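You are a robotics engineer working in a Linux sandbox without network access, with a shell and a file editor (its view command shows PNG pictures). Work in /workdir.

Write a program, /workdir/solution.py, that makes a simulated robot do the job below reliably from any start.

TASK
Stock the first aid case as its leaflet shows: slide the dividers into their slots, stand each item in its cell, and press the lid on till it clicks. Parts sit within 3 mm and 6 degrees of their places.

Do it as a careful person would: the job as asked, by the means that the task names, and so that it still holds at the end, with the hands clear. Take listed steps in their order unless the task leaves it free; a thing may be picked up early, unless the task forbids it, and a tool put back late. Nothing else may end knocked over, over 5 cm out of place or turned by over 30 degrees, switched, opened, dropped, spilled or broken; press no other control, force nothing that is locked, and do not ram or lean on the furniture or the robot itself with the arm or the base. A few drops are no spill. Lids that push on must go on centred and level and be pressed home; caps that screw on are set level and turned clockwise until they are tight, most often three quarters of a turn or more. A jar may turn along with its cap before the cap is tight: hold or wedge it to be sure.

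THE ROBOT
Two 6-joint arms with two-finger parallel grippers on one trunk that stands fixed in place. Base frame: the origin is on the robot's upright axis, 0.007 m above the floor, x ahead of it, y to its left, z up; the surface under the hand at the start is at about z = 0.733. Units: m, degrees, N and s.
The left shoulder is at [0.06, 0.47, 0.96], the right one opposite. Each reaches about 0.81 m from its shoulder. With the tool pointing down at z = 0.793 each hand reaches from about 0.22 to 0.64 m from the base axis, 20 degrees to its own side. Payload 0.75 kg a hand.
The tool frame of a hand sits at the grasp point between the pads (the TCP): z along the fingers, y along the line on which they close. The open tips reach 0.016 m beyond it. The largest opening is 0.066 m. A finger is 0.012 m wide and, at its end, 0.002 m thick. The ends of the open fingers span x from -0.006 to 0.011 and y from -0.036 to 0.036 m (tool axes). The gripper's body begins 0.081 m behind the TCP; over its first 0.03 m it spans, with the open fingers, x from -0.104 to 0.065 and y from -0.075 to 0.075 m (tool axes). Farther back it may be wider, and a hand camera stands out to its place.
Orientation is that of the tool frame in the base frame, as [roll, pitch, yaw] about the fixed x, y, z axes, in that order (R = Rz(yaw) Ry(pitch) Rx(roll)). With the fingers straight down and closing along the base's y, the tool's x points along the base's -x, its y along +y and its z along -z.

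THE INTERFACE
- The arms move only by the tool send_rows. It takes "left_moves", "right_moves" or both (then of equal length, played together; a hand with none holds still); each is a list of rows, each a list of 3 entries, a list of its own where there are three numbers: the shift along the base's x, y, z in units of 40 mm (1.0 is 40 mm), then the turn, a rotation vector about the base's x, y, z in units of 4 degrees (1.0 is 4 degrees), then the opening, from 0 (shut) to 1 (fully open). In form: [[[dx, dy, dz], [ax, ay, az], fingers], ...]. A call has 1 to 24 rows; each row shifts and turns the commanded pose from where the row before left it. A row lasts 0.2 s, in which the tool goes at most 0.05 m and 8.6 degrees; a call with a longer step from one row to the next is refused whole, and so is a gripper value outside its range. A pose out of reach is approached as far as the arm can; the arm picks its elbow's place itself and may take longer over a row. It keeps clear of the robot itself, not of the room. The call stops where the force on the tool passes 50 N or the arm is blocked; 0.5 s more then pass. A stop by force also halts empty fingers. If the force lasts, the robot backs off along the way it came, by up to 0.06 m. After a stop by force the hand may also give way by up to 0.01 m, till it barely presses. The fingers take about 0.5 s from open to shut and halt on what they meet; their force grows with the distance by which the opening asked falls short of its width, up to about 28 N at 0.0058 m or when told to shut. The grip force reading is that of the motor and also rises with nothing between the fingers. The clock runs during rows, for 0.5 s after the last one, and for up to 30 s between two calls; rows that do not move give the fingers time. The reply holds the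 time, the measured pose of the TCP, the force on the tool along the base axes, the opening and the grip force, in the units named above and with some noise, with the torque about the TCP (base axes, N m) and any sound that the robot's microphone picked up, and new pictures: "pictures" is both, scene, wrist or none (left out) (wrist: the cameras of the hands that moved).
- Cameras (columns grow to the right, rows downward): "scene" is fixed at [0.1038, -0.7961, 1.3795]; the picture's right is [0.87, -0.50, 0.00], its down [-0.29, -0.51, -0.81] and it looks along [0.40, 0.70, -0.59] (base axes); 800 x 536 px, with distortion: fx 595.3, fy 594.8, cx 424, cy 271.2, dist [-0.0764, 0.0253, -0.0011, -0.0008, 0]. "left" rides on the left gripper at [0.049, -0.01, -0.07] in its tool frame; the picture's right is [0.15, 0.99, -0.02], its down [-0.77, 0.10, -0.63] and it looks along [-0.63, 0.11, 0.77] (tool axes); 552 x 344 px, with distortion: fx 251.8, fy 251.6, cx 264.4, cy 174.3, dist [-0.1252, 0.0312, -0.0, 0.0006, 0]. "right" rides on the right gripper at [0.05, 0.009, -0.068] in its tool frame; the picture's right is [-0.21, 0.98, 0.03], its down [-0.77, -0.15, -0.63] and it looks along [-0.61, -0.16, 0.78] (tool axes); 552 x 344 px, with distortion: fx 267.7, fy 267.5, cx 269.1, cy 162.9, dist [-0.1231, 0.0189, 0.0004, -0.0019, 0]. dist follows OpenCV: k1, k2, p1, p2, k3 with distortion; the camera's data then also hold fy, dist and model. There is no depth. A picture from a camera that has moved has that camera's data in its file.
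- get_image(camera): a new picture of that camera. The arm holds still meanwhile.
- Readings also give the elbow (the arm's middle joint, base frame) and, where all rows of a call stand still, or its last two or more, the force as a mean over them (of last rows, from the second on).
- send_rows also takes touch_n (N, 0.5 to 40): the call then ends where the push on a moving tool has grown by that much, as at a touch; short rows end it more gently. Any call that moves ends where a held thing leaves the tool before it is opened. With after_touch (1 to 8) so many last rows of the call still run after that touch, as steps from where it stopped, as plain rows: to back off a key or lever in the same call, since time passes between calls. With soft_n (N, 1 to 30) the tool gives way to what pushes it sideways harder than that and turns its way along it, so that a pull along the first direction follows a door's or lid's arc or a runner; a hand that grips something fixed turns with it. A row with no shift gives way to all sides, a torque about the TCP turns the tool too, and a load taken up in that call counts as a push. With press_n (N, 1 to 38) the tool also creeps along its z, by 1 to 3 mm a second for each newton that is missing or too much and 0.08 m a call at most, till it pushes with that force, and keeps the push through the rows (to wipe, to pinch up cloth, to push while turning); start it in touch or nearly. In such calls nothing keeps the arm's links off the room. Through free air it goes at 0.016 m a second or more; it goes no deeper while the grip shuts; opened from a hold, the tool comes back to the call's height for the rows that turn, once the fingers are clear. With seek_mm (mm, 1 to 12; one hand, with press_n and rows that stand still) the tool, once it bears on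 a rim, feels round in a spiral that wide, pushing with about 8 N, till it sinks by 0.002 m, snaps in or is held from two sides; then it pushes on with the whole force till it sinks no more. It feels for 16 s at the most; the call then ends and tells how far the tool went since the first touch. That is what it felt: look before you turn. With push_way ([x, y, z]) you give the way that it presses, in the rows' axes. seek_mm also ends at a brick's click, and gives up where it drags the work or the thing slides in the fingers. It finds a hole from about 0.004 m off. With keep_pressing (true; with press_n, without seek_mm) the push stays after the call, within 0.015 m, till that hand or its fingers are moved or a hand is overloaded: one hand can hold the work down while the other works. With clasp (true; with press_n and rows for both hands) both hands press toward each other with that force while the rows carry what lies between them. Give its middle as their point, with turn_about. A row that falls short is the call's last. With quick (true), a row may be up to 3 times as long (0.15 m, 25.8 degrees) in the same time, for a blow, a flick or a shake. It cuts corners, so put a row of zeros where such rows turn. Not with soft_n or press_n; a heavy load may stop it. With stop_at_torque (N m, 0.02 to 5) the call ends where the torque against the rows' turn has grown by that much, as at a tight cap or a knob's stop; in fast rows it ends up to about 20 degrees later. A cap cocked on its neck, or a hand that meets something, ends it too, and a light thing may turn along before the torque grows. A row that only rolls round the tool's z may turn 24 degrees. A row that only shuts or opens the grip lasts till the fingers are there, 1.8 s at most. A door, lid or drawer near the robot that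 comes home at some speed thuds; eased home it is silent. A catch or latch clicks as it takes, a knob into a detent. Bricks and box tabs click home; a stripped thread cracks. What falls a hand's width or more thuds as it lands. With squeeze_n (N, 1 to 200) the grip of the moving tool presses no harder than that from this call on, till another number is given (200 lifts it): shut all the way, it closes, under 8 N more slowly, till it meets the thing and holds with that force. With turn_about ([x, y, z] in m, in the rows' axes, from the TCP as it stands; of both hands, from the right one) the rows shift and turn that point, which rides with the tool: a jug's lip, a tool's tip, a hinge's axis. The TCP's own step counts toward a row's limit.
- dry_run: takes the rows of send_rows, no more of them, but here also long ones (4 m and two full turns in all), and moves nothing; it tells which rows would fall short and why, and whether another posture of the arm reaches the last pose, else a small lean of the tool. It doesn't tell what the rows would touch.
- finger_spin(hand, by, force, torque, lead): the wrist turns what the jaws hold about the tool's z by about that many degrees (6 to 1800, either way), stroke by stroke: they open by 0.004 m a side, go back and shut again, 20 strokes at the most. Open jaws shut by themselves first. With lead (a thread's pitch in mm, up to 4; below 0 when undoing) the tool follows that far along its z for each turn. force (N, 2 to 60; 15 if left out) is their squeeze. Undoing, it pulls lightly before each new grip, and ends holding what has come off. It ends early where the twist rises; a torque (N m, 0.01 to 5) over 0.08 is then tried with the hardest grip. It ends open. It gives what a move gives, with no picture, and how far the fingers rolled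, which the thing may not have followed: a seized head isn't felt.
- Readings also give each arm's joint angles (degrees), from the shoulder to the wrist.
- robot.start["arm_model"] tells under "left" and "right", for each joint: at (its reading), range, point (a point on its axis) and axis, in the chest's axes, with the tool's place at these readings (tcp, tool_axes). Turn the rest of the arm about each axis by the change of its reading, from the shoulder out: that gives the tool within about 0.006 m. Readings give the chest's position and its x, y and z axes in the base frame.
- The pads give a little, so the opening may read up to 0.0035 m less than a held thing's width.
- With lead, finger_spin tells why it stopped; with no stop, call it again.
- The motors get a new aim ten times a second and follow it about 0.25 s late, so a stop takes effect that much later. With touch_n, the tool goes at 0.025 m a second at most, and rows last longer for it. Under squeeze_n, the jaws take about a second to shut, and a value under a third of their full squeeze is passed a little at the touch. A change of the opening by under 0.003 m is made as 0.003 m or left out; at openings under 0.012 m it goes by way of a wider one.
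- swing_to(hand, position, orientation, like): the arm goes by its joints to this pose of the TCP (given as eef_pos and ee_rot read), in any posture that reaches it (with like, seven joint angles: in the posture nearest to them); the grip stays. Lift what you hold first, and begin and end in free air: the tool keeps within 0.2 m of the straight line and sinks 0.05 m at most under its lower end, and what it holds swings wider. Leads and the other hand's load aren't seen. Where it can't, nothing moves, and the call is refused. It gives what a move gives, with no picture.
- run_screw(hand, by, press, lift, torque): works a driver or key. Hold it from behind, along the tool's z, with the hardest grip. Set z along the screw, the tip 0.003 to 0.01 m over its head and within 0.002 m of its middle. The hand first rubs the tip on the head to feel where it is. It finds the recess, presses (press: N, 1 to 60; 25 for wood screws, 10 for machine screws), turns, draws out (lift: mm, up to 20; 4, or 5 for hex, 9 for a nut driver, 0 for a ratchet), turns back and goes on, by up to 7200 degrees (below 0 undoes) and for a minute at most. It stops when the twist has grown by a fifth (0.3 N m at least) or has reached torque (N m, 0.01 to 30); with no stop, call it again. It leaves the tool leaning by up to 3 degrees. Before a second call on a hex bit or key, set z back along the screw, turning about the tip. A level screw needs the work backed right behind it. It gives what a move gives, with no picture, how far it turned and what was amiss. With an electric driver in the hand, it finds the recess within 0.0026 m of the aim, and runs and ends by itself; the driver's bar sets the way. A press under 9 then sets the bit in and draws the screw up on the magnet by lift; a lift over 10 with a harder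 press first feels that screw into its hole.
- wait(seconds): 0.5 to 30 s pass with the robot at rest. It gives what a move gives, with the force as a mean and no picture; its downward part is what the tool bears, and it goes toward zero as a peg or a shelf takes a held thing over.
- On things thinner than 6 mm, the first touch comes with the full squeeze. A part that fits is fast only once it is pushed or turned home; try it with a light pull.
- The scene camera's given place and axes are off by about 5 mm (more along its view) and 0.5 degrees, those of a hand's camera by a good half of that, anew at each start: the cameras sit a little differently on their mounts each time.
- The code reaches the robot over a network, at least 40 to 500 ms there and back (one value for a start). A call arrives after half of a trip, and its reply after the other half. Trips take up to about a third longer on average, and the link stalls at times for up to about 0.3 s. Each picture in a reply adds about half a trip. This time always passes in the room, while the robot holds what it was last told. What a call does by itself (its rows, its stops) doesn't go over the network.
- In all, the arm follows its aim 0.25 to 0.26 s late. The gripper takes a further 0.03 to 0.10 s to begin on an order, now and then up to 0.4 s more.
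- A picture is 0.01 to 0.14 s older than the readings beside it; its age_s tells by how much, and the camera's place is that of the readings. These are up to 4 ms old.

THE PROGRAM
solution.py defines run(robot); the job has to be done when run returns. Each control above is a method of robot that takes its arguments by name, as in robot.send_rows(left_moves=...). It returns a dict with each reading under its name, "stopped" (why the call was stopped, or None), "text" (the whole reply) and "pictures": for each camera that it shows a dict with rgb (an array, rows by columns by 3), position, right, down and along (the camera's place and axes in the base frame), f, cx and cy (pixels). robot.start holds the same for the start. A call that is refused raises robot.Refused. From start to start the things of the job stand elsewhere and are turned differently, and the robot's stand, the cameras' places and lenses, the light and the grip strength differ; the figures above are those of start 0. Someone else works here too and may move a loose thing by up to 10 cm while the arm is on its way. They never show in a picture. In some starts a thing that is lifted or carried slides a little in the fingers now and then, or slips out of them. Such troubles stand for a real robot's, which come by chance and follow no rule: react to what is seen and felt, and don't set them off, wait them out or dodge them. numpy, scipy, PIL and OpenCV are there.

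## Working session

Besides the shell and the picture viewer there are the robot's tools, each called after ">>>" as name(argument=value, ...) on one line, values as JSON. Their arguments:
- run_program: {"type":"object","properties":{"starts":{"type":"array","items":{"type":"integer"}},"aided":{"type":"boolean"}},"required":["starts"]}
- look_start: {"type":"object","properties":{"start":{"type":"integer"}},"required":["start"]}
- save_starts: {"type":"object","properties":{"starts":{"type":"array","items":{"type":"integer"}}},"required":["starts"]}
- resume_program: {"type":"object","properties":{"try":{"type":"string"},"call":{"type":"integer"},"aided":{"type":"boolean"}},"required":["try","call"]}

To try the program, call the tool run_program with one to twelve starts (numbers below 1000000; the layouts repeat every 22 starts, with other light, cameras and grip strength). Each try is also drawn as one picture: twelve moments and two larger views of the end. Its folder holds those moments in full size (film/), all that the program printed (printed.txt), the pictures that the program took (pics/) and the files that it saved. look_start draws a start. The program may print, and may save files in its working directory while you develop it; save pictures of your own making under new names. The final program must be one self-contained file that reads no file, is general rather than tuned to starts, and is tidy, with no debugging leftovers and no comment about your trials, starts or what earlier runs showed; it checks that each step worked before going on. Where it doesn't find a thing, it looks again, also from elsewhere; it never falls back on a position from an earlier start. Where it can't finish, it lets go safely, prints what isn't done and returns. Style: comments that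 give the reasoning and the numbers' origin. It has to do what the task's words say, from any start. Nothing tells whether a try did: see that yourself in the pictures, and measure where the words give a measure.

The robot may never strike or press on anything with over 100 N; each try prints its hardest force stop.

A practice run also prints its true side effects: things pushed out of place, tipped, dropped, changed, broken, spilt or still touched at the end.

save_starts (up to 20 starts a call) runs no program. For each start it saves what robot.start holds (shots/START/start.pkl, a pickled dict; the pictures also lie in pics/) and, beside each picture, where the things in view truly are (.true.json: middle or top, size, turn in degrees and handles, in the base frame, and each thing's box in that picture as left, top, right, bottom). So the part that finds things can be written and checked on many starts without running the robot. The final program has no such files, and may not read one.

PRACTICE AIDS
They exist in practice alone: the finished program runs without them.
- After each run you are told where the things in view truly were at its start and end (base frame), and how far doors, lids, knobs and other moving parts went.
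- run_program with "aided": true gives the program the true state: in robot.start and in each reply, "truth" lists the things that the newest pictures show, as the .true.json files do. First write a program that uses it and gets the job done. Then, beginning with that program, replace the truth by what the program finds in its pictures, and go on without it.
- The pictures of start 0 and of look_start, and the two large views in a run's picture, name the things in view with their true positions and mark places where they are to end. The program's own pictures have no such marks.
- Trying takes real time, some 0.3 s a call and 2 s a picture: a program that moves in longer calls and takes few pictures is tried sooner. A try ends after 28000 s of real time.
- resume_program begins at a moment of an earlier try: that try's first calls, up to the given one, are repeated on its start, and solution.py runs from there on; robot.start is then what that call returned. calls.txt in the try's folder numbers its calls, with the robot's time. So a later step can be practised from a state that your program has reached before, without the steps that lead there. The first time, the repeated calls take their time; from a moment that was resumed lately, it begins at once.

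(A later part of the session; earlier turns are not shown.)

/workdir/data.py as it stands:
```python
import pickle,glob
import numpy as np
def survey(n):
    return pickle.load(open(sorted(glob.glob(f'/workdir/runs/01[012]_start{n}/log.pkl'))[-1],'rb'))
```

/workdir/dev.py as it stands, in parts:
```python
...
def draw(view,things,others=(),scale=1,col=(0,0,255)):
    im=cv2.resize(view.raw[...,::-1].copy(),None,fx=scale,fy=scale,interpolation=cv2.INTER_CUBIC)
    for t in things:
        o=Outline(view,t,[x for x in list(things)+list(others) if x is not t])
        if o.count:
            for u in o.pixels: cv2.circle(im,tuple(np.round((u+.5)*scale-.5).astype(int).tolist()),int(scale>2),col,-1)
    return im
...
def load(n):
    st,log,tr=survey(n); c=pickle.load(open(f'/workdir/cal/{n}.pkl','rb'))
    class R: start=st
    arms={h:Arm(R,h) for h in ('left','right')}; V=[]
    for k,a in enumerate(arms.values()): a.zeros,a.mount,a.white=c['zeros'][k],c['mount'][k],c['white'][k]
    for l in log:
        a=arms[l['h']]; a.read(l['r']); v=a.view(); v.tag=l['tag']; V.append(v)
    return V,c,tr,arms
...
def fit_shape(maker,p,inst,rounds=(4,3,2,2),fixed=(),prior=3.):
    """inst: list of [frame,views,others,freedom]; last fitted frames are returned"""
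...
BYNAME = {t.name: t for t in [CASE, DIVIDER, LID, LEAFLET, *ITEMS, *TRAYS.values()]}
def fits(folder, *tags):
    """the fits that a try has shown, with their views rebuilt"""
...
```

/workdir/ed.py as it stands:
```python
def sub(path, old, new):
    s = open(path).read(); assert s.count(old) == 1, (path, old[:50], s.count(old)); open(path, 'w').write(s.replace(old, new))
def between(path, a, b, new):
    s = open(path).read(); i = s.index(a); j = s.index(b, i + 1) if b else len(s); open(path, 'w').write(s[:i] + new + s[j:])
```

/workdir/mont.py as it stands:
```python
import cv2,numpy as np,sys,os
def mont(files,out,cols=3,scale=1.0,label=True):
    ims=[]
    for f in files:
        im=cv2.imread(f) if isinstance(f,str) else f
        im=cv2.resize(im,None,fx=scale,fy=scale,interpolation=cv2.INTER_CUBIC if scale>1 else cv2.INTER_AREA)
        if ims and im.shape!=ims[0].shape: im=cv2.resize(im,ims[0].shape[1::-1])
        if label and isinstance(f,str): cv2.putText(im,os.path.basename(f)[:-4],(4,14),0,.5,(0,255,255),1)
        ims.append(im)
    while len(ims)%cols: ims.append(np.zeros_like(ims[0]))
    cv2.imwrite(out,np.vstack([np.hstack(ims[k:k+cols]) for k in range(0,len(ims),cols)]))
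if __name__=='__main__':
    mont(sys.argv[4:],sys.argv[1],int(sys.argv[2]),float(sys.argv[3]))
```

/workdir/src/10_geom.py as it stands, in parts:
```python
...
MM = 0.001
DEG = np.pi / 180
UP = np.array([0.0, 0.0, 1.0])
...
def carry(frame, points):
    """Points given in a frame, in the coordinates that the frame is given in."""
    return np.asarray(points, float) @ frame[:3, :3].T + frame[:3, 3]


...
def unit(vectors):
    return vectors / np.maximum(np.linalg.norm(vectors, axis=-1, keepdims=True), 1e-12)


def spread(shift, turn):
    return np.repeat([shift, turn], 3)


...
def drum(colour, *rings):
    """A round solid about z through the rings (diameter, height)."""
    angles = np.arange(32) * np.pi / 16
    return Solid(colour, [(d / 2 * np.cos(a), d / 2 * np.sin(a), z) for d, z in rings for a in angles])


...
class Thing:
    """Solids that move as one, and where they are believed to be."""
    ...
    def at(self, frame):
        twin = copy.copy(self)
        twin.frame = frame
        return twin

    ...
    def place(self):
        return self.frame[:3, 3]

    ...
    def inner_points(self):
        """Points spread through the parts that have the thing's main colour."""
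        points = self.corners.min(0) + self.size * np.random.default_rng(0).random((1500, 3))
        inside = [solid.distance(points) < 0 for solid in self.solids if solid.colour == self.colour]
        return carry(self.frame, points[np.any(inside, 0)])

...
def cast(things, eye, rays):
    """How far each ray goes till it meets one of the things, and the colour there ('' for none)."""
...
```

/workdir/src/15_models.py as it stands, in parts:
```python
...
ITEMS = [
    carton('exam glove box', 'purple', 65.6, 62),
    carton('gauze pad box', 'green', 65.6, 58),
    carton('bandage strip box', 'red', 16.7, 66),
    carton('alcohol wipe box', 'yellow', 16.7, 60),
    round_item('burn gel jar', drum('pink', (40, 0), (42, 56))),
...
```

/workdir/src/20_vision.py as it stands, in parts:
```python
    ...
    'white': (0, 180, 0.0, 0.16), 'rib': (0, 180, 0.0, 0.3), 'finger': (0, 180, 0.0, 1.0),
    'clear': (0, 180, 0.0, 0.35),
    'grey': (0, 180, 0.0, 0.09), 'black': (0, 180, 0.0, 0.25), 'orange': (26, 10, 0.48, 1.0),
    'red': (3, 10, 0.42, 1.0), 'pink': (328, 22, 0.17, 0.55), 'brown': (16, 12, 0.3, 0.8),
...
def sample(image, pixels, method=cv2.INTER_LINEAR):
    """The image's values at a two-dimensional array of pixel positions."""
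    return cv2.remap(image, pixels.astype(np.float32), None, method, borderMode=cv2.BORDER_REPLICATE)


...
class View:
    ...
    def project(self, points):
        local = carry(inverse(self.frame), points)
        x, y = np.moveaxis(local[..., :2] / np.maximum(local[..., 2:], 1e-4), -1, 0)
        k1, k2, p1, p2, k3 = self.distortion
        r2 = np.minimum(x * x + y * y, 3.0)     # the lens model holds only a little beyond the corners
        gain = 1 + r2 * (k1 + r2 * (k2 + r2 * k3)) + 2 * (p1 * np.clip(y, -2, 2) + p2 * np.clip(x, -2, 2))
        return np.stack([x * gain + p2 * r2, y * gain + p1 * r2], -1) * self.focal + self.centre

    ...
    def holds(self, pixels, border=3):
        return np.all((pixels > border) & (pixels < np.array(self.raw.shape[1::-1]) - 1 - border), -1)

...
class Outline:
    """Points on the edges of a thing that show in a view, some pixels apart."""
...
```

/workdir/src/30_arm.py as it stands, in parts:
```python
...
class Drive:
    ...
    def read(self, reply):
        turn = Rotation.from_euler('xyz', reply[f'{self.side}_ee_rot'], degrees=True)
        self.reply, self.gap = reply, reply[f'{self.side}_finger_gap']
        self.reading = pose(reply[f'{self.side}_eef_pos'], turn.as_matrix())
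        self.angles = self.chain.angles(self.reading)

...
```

View /workdir/v/a.png

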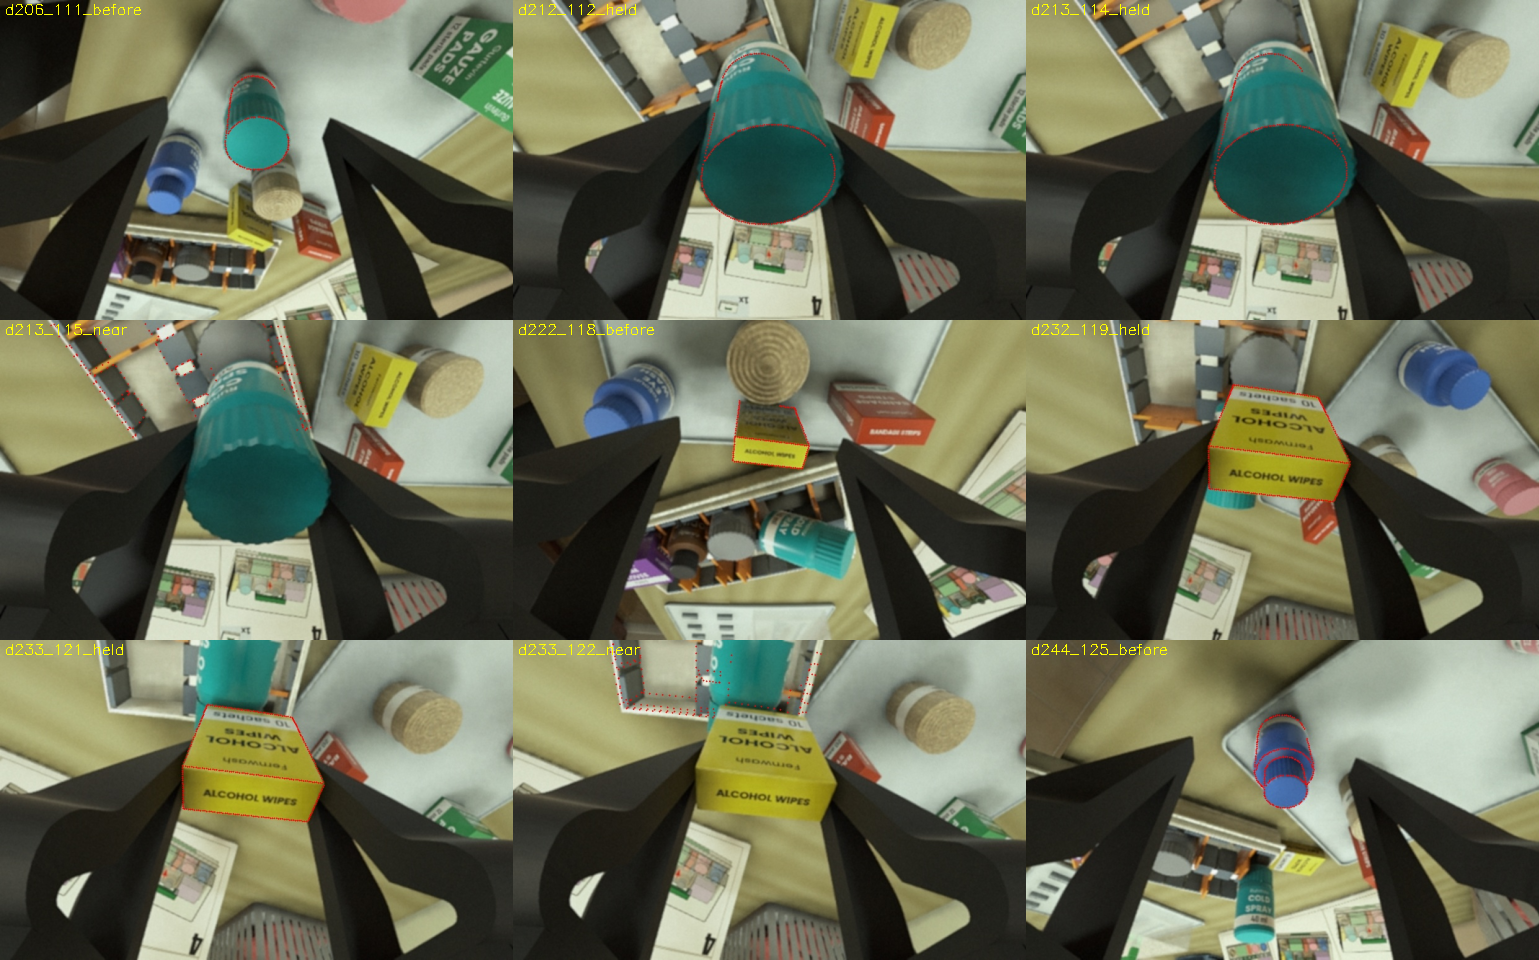

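```bash
cd /workdir && sed -n '/CHECKPOINT 10 /,$p' runs/017_start0/log.txt | sed 's/  */ /g' | grep -e 'truth [^c]' -e 'truth cot' -e 'in hand' -e gap| cut -c1-150 | head -42; cat > t_round.py <<'EOF'
exec(open('dev.py').read())
rows=[]
for it in ITEMS[4:]:
    ims=[]
    for f in fits('017_start0','held','after','before'):
        if f.name!=it.name or (f.tag=='held' and len(ims)>1): continue
        v=f.views[0]; u=v.project(carry(f.frame,it.corners)); c=(u.min(0)+u.max(0))/2; r=np.ptp(u,axis=0).max()*.58
        g=np.stack(np.meshgrid(np.linspace(-r,r,300)+c[0],np.linspace(-r,r,300)+c[1]),-1); im=sample(v.raw[...,::-1].copy(),g,cv2.INTER_CUBIC); im=(255*(im/255)**.7).astype(np.uint8)
        for p in (Outline(v,f.thing,f.others).pixels[::2]-c+r)/(2*r)*299: cv2.circle(im,tuple(p.round().astype(int).tolist()),0,(0,0,255),-1)
        ims.append(im)
    rows.append(np.vstack((ims+[np.zeros((300,300,3),np.uint8)]*3)[:3]))
cv2.imwrite('v/a.png',np.hstack(rows[:2]+rows[3:]))
EOF
python3 t_round.py 2>&1 | tail -3
```

```text
159 gap 0.0198
168 gap 43.0 8.6
170 in hand [-0.4 -0. 0.1 -0.1 0.2 0.1] [87, 61, 66, 56, 55]
171 in hand [-0.3 0.1 0. 0.2 0.3 0. ] [84, 62, 66, 56, 51]
171 truth exam glove box [-87.8 36.9 115. ] tilt 0 yaw 0 mine [-87.2 37.4 114.3] tilt 0.5 yaw -0.1
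177 truth exam glove box [-87.8 34.7 37. ] tilt 0 yaw 0 mine [-87.6 34.9 36.9] tilt 0.4 yaw -0.1
182 gap 35.7 10.5
184 in hand [-0.6 0.1 0.5 -0.5 0.4 0. ] [46, 38, 39, 28, 38]
185 in hand [-0.5 -0.1 0.8 -0.8 0.1 0. ] [44, 34, 36, 28, 35]
185 truth iodine bottle [-27. 37.3 120. ] tilt 1 yaw 60 mine [-25.2 36.5 118.2] tilt 0.4 yaw -15.1
191 truth iodine bottle [-26.6 36. 41. ] tilt 0 yaw 60 mine [-27.4 38.4 44.2] tilt 0.5 yaw -0.0
196 gap 40.8 10.9
198 in hand [-1.1 -0.4 1.6 -0.7 -0. -0. ] [67, 62, 63, 59, 31]
199 in hand [ 0.1 -1.1 -0.6 -1.8 1.2 -0. ] [57, 62, 56, 38, 36]
210 gap 39.0 10.9
212 in hand [ 1.1 -1.2 2.1 -1.7 -1.3 -0. ] [33, 44, 33, 40, 27]
213 in hand [ 1.3 -1.1 1.8 -1.5 -1.3 -0.1] [31, 37, 33, 34, 23]
230 gap 43.0 8.7
232 in hand [ 0. 0.2 -0.8 0.3 0.2 -0.2] [86, 76, 86, 49, 45]
233 in hand [-0. -0.1 0. -0.1 0.1 -0.1] [87, 77, 87, 51, 32]
252 gap 37.5 10.6
254 in hand [-0.7 0.2 1.4 -0.4 -0.9 0. ] [59, 44, 58, 30, 54]
255 in hand [-0.1 0.5 -0.3 0.5 0.3 0.1] [59, 55, 57, 29, 32]
255 truth eye wash bottle [-101. -32.9 116. ] tilt 2 yaw -64 mine [-102. -33.7 113.7] tilt 0.9 yaw 29.5
265 truth eye wash bottle [-98.8 -33. 40. ] tilt 0 yaw -64 mine [-98.4 -32.2 40.1] tilt 1.2 yaw -0.1
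270 gap 41.3 11.1
272 in hand [ 1.5 -0.1 0.1 -0.5 -0.8 -0. ] [65, 67, 65, 66, 48]
273 in hand [-2.7 0.7 2. 0.9 0.5 -0.1] [62, 61, 61, 36, 62]
273 truth burn gel jar [-49. -32.9 109. ] tilt 1 yaw -42 mine [-48.8 -33.2 108.4] tilt 1.1 yaw 29.7
281 truth burn gel jar [-49.9 -32.4 34. ] tilt 0 yaw -42 mine [-49.8 -31.7 34.2] tilt 1.6 yaw -0.9
287 gap 43.0 8.3
290 in hand [-1.7 0. 1.1 -0. 1.1 -0.3] [86, 59, 86, 45, 42]
291 in hand [ 0.3 0.1 0. 0.1 -0.2 0.2] [86, 78, 86, 55, 32]
291 truth bandage strip box [-65.3 -35.1 116. ] tilt 0 yaw 0 mine [-14.5 -34.1 115.2] tilt 0.4 yaw -0.2
308 gap 43.0 8.1
310 in hand [-0.2 0. 0.6 -0.1 0.2 0.3] [83, 79, 67, 54, 60]
```

View /workdir/v/a.png

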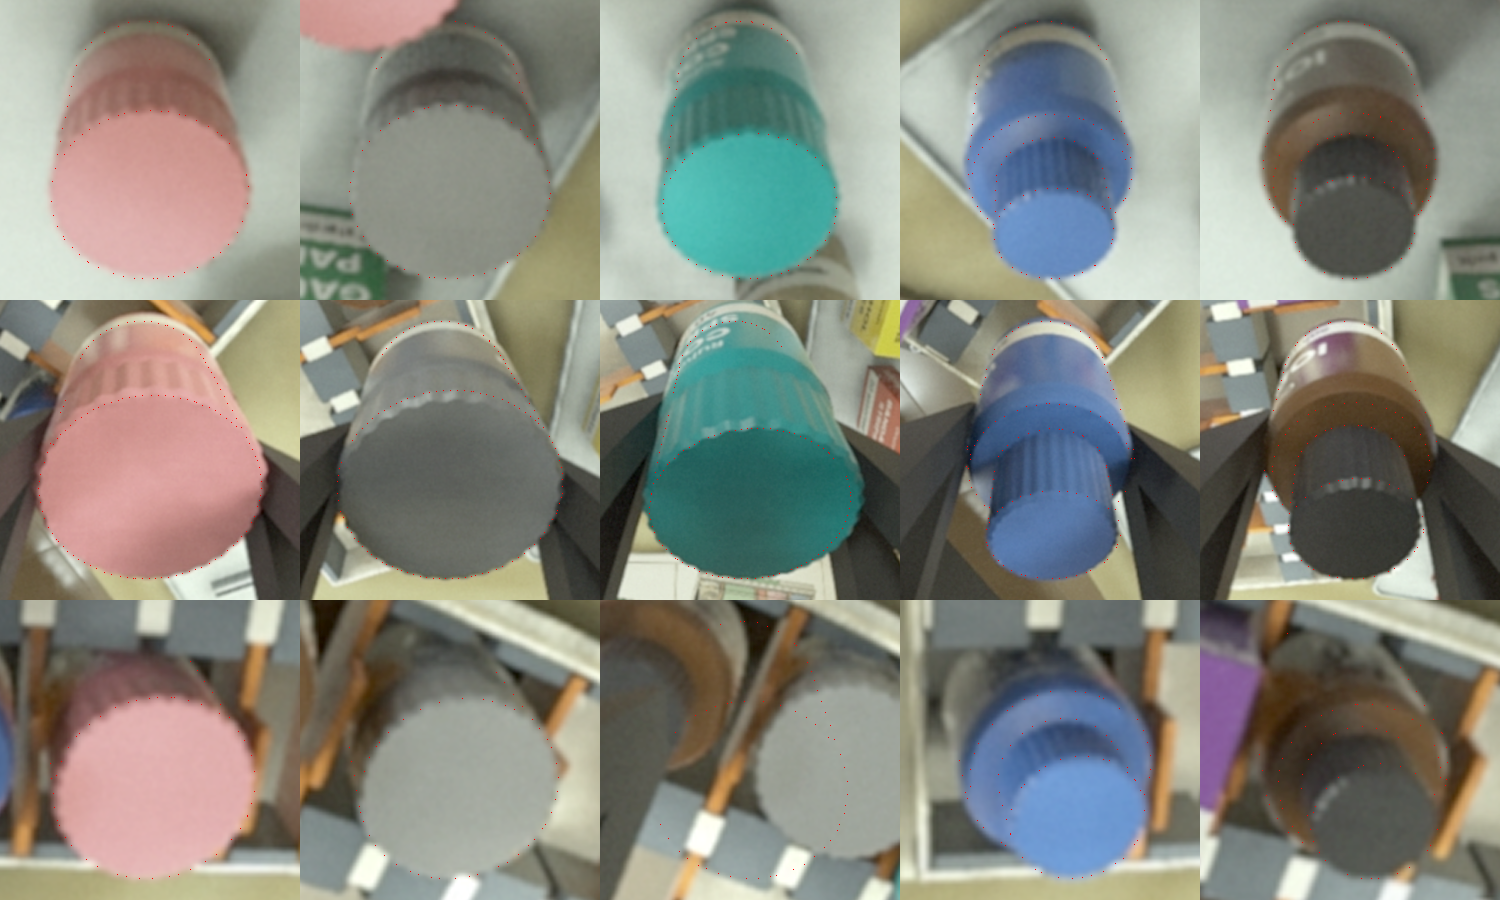

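```bash
cd /workdir && cat > t.py <<'EOF'
exec(open('dev.py').read())
S=collections.defaultdict(collections.Counter)
for fo in ('017_start0','017_start13'):
    for _,k,r in pickle.load(open(f'runs/{fo}/replies.pkl','rb'))[1]:
        for t in r.get('truth') or []: S[t['name']][tuple(t['size'])]+=1
for k,v in S.items(): print(k,v.most_common(3))
ims=[]
for _,k,r in pickle.load(open(f'runs/017_start13/replies.pkl','rb'))[1][-3:]:
    for p in r['pictures'].values(): ims.append(cv2.imdecode(p['rgb'],1)[...,::-1])
ims+= [f.views[0].raw[...,::-1] for f in fits('017_start0','before') if f.call in (222,244)]
ims+=[cv2.imread(f'e5/{i}.png') for i in (4,6,8)]
print([i.shape for i in ims])
cv2.imwrite('v/a.png',np.vstack([np.hstack(ims[:3]),np.hstack(ims[3:6])]))
EOF
python3 t.py 2>&1 | tail -20
```

```text
Traceback (most recent call last):
  File "/workdir/t.py", line 5, in <module>
    for t in r.get('truth') or []: S[t['name']][tuple(t['size'])]+=1
                                                      ~^^^^^^^^
KeyError: 'size'
```

```bash
cd /workdir && sed -i "s/tuple(t\['size'\])/tuple(t.get('size') or t.keys())/" t.py && python3 t.py 2>&1 | tail -20
```

```text
first aid case [((0.264, 0.142, 0.036), 393)]
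case divider [((0.003, 0.057, 0.044), 3144)]
eye wash bottle [((0.04, 0.04, 0.068), 393)]
burn gel jar [((0.042, 0.042, 0.056), 393)]
bandage strip box [((0.017, 0.044, 0.066), 393)]
gauze pad box [((0.066, 0.044, 0.058), 393)]
elastic bandage [(('name', 'centre', 'corners', 'top_z'), 393)]
exam glove box [((0.066, 0.044, 0.062), 393)]
iodine bottle [((0.039, 0.039, 0.07), 393)]
[(344, 552, 3), (344, 552, 3), (344, 552, 3), (344, 552, 3), (344, 552, 3), (344, 552, 3)]
```

View /workdir/v/a.png

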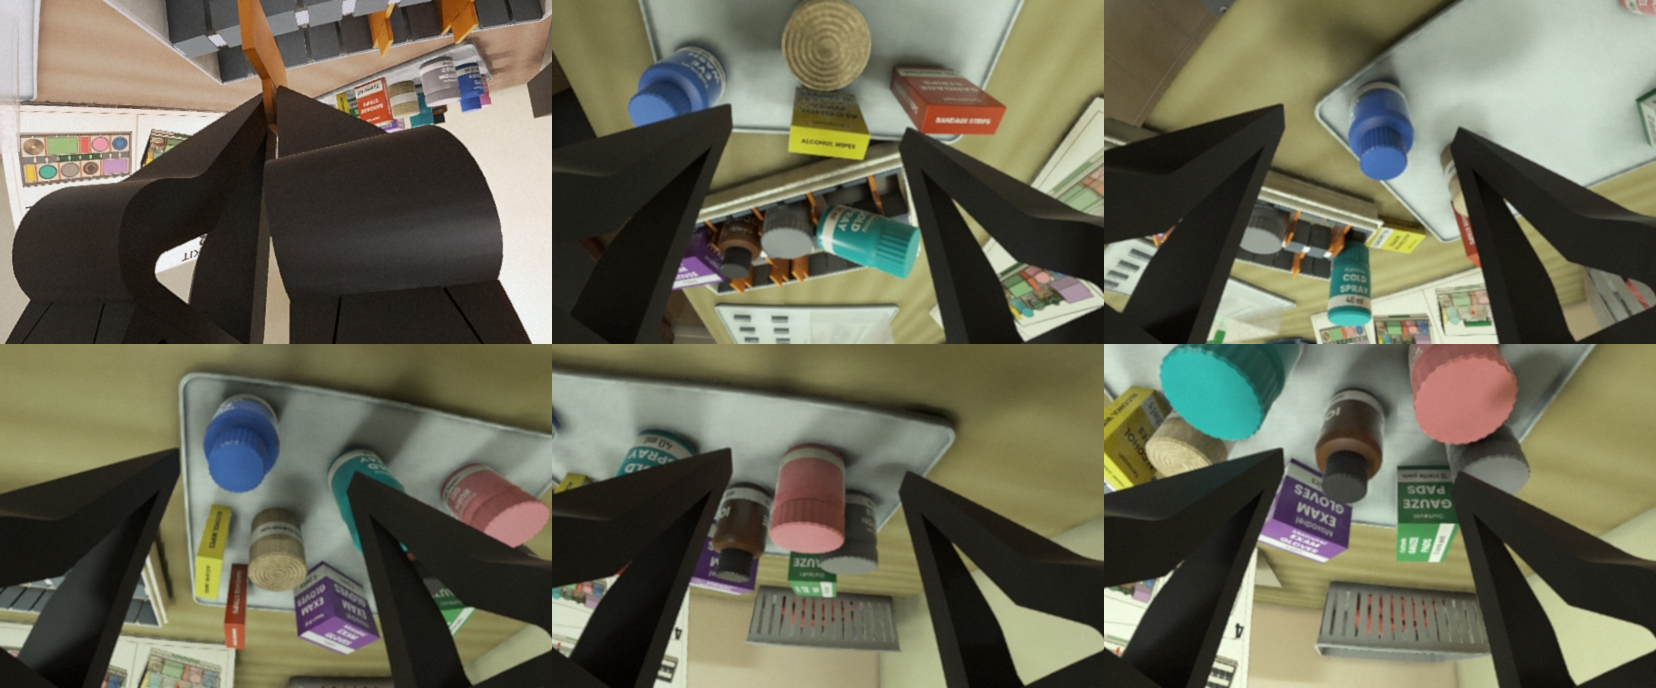

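```bash
cd /workdir && cat t_shape.py | head -40
```

```text
from dev import *
def mk(L=125.2,W=64.2,rib=4.4,sp=6,sr=10,f1=28,ft=2,floor=6,hr=36,hs=36,hw=36,hp=36,wall=3,fw=7,slot=1.9,ch=1.45,cz=3,foot=0):
    solids = [block('white', (-L,L), (-W,W), (foot-.01, floor))]
    for k in range(UNITS):
        left, right = (k - UNITS / 2) * PITCH + np.array([slot, PITCH - slot])
        for ys,h in (((-sr,sr),hs), ((W - rib, W),hr), ((-W, rib - W),hr)):
            profile = [(x, z) for x in (left, right) for z in (floor, h - cz)]+[(left + ch, h), (right - ch, h)]
            solids.append(Solid('rib', [(x, y, z) for y in ys for x, z in profile]))
        if k: solids.append(block('white', (left - 2*slot-ch, left + ch), (-sp,sp), (floor, hp)))
    for side in (-1, 1):
        for out, zs in ((np.array([0, wall]), (foot, hw)), (np.array([wall, fw]), (f1-abs(ft)-.01,f1))):
            solids.append(block('white', span(2*L + 2 * out[1]), side * (W + out), zs))
            solids.append(block('white', side * (L + out), span(2*W + 2 * out[0]), zs))
    return Thing('case', solids)
inst=[]
for n in (1,2,4,6,7,9,11,17,18,22):
    V,c,tr,arms=load(n)
    for v in V:
        if v.tag=='case': inst.append([Fit(mk().at(c['case']),[v],(),ANYHOW).thing.frame,[v],(),ANYHOW])
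import inspect
p={k:x.default for k,x in inspect.signature(mk).parameters.items()}
p,F=fit_shape(mk,p,inst,(4,3,3,2,2),fixed=('hs',))
mont([draw(inst[k][1][0],[mk(**p).at(F[k])],scale=3)[:800,300:1200] for k in (50,63)],'v/a.png',2)
```

```bash
cd /workdir && python3 -c "
import pickle;d=pickle.load(open('cal/things7.pkl','rb'));print(type(d),str(d)[:300])" 2>&1 | tail -8
```

```text
<class 'list'> [('eye wash bottle', array([[1.        , 0.        , 0.        , 0.29531485],
       [0.        , 1.        , 0.        , 0.30643441],
       [0.        , 0.        , 1.        , 0.73946171],
       [0.        , 0.        , 0.        , 1.        ]]), np.float64(0.002172093081513701), np.float64(0.49
```

```bash
cd /workdir && export OMP_NUM_THREADS=1 OPENBLAS_NUM_THREADS=1 && cat > t_round.py <<'EOF'
from dev import *
best=collections.defaultdict(list)
for n in range(4,23):
    V,c,tr,arms=load(n); T=[BYNAME[e[0]].at(e[1]) for e in pickle.load(open(f'cal/things{n}.pkl','rb')) if e[0] in BYNAME]
    for t in T:
        if len(t.turns)<3: continue
        for v in V:
            d=v.eye-t.middle; el=np.arcsin(unit(d)[2]); r=np.linalg.norm(d)
            if r>.3 or el>40*DEG or not v.holds(v.project(carry(t.frame,t.corners))).all(): continue
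            P=t.inner_points[:150]; R=unit(P-v.eye)
            if np.mean(cast([v.fingers]+[o for o in T if o is not t],v.eye,R)[0]<r)>.03: continue
            a=unit(np.cross(UP,d)); X,Z=np.meshgrid(np.arange(-27,27,.25)*MM,np.arange(84,-10,-.25)*MM)
            im=sample(v.raw[...,::-1].copy(),v.project(t.place+X[...,None]*a+Z[...,None]*UP),cv2.INTER_CUBIC); im=(255*(im/255)**.75).astype(np.uint8)
            for z in range(0,81,10): im[(84-z)*4,:16]=im[(84-z)*4,-16:]=(0,0,255)
            im[::8,28]=im[::8,188]=(0,0,255)
            best[t.name].append((r/.1+el/(20*DEG),im))
rows=[[e[1] for e in sorted(best[i.name],key=lambda e:e[0])[:3]] for i in ITEMS[4:]]
cv2.imwrite('v/a.png',np.vstack([np.hstack(sum(rows[:3],[])),np.hstack(sum(rows[3:],[]))]))
EOF
python3 t_round.py 2>&1 | tail -3
```

```text
    return _nx.concatenate(arrs, 1, dtype=dtype, casting=casting)
           ~~~~~~~~~~~~~~~^^^^^^^^^^^^^^^^^^^^^^^^^^^^^^^^^^^^^^^
ValueError: need at least one array to concatenate
```

```bash
cd /workdir && export OMP_NUM_THREADS=1 OPENBLAS_NUM_THREADS=1 && sed -i 's/r>.3 or el>40\*DEG/r>.33 or el>58*DEG/; s/t.place+X\[...,None\]\*a+/t.place+X[...,None]*a+np.sqrt(np.maximum(.02**2-X**2,0))[...,None]*np.cross(a,UP)+/; s/\[:3\]\] for i in/[:3]]+[np.zeros((376,216,3),np.uint8)]*max(0,3-len(best[i.name])) for i in/' t_round.py && python3 t_round.py 2>&1 | tail -3; python3 -c "
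import pickle;print([e[0] for e in pickle.load(open('cal/things7.pkl','rb'))])"
```

```text
['eye wash bottle', 'iodine bottle', 'burn gel jar', 'cotton ball jar', 'cold spray can', 'elastic bandage', 'bandage strip box', 'alcohol wipe box', 'gauze pad box', 'exam glove box', 'case divider', 'case divider', 'case divider', 'case divider', 'case divider', 'case divider', 'case divider', 'case divider', 'lid']
```

View /workdir/v/a.png

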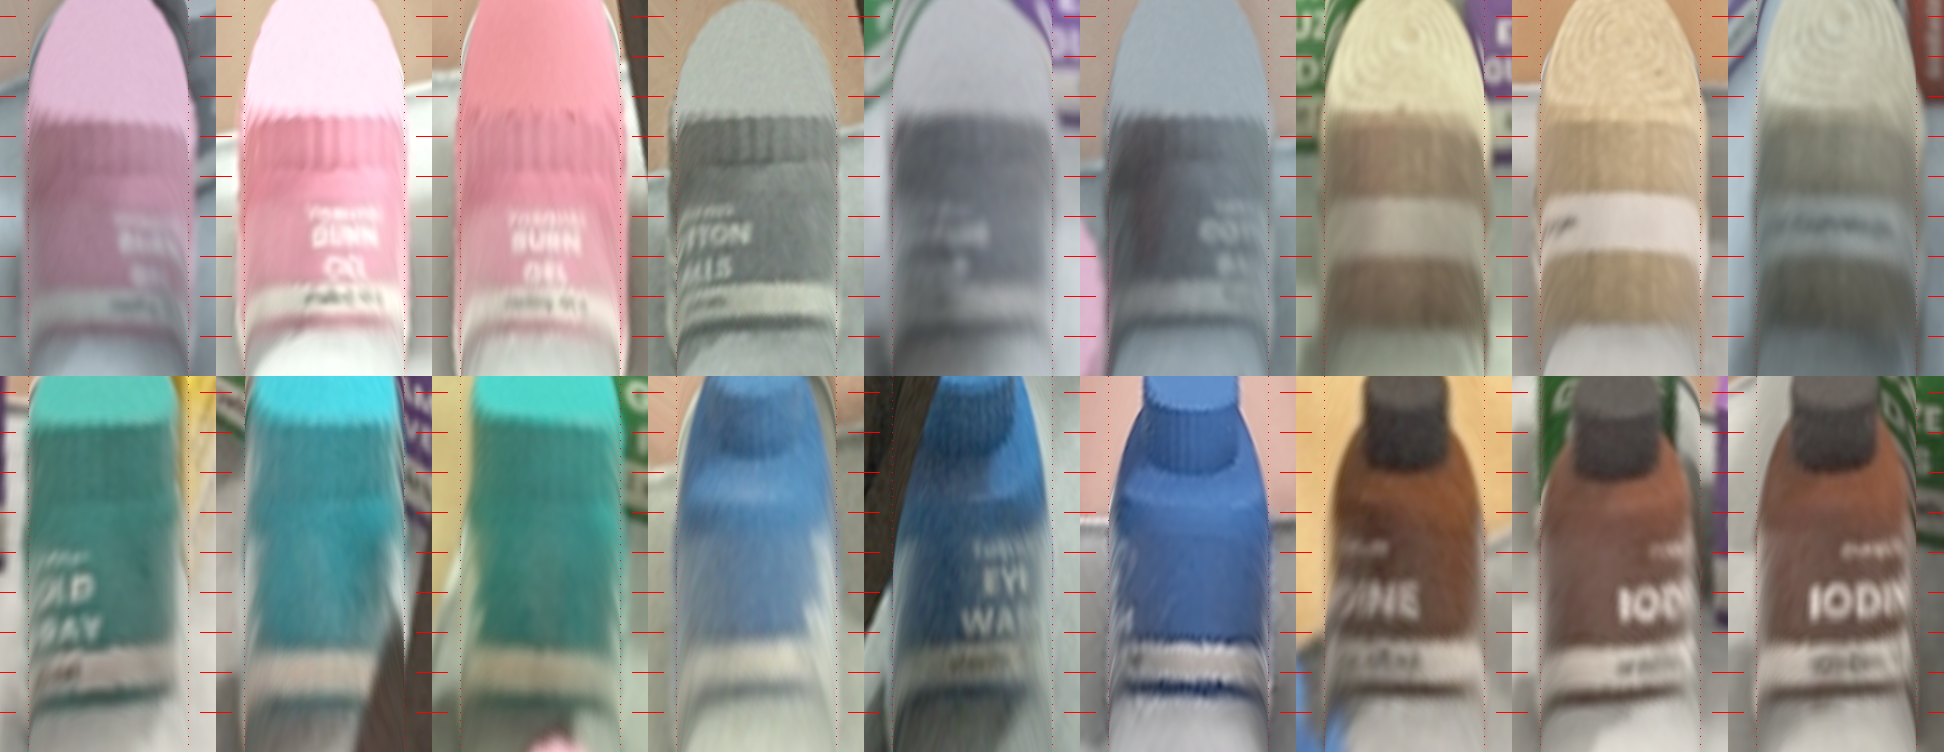

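```bash
cd /workdir && export OMP_NUM_THREADS=1 OPENBLAS_NUM_THREADS=1 && python3 - <<'EOF'
from ed import *
sub('src/20_vision.py', "    'clear': (0, 180, 0.0, 0.35),\n", "    'clear': (0, 180, 0.0, 0.35), 'label': (0, 180, 0.0, 0.3),\n")
EOF
cat > t_round2.py <<'EOF'
from dev import *
def bottle(col,cap):
    def mk(D,z0,z1,z2,Ds,z3,Dc,H):
        return Thing('x',[drum(col,(D,z1),(D,z2),(Ds,z3)),drum('label',(D,z0),(D,z1)),drum(cap,(Dc,z3),(Dc,H)),drum(col,(D-8,0),(D-3,z0))])
    return mk
def roll(D,z0,z1,H,Dt): return Thing('x',[drum('beige',(D,z1),(Dt,H)),drum('label',(D,z0),(D,z1)),drum('beige',(D,0),(D,z0))])
M={'pink':(bottle('pink','pink'),dict(D=41.5,z0=4,z1=12,z2=40,Ds=41,z3=42,Dc=41.5,H=55.5),('z2','Ds','z3','H')),
'grey':(bottle('grey','grey'),dict(D=41,z0=5,z1=13,z2=41,Ds=40.5,z3=43,Dc=41,H=55.5),('z2','Ds','z3','H')),
'beige':(roll,dict(D=41.5,z0=21,z1=35,H=55,Dt=41.4),('H',)),
'teal':(bottle('teal','teal'),dict(D=40,z0=5,z1=15,z2=49,Ds=36.5,z3=53,Dc=36.5,H=72),('z2','Ds','z3')),
'blue':(bottle('blue','blue'),dict(D=39.5,z0=8,z1=17,z2=46,Ds=34,z3=51,Dc=25.5,H=67.5),('H',)),
'brown':(bottle('brown','black'),dict(D=38,z0=7,z1=16,z2=47,Ds=31,z3=52,Dc=23.7,H=69.5),('H',))}
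I=collections.defaultdict(list)
for n in range(4,23):
    V,c,tr,arms=load(n); T=[BYNAME[e[0]].at(e[1]) for e in pickle.load(open(f'cal/things{n}.pkl','rb')) if e[0] in BYNAME]
    z=np.median([t.place[2] for t in T if len(t.turns)==2 and t.name!='lid'])
    for t in T:
        vs=[v for v in V if v.arm.side=='left' and np.linalg.norm(v.eye-t.middle)<.3 and v.holds(v.project(t.middle))]
        F=t.frame.copy(); F[2,3]=z
        if t.colour in M and len(t.turns)>2 and vs: I[t.colour].append([F,vs,[o for o in T if o is not t],np.diag([3*MM,3*MM,1*MM,0,0,0])])
for f in fits('017_start0','held','before'):
    if len(f.thing.turns)>2: I[f.thing.colour].append([f.guess if f.tag=='held' else f.frame,f.views,f.others,np.diag(spread(2*MM,.5*DEG))])
ims=[]
for col in sys.argv[1:]:
    mk,p,fx=M[col]; print(col); p,F=fit_shape(mk,p,I[col],(8,5,3,2,2),fixed=fx)
    print('dz',np.mean([a[2,3]-b[0][2,3] for a,b in zip(F,I[col])])/MM)
    ims.append(draw(I[col][-1][1][0],[mk(**p).at(F[-1])],scale=2.5)[0:640,380:980])
cv2.imwrite(f'v/{sys.argv[1]}.png',np.hstack(ims))
EOF
(python3 t_round2.py pink grey beige 2>&1 | tail -12 > /tmp/o1) & python3 t_round2.py teal blue brown 2>&1 | tail -12; wait; cat /tmp/o1; python3 mont.py v/a.png 1 .85 v/teal.png v/pink.png
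```

```text
teal
22 support 0.74 {'D': 40.02, 'z0': 6.91, 'z1': 17.15, 'z2': 49, 'Ds': 36.5, 'z3': 53, 'Dc': 37.97, 'H': 72.65} [0.05 0.16 0.13 0.03 0.1 ]
dz -0.3624464770756175
blue
22 support 0.63 {'D': 39.57, 'z0': 5.05, 'z1': 15.21, 'z2': 45.21, 'Ds': 33.58, 'z3': 49.83, 'Dc': 25.59, 'H': 67.5} [0.06 0.16 0.12 0.15 0.09 0.09 0.04]
dz 0.6751877061801762
brown
22 support 0.65 {'D': 38.62, 'z0': 5.76, 'z1': 15.97, 'z2': 46.44, 'Ds': 34.06, 'z3': 52.25, 'Dc': 23.69, 'H': 69.5} [0.06 0.12 0.09 0.19 0.08 0.07 0.04]
dz 0.7896604677983607
pink
22 support 0.76 {'D': 42.57, 'z0': 5.9, 'z1': 13.96, 'z2': 40, 'Ds': 41, 'z3': 42, 'Dc': 41.89, 'H': 55.5} [0.06 0.14 0.1  0.03]
dz 0.7996205726688123
grey
22 support 0.76 {'D': 42.21, 'z0': 6.03, 'z1': 14.02, 'z2': 41, 'Ds': 40.5, 'z3': 43, 'Dc': 41.83, 'H': 55.5} [0.07 0.13 0.1  0.03]
dz 0.629011201168327
beige
18 support 0.78 {'D': 41.59, 'z0': 20.35, 'z1': 34.8, 'H': 55, 'Dt': 41.72} [0.06 0.12 0.11 0.04]
dz -0.5669886895322489
```

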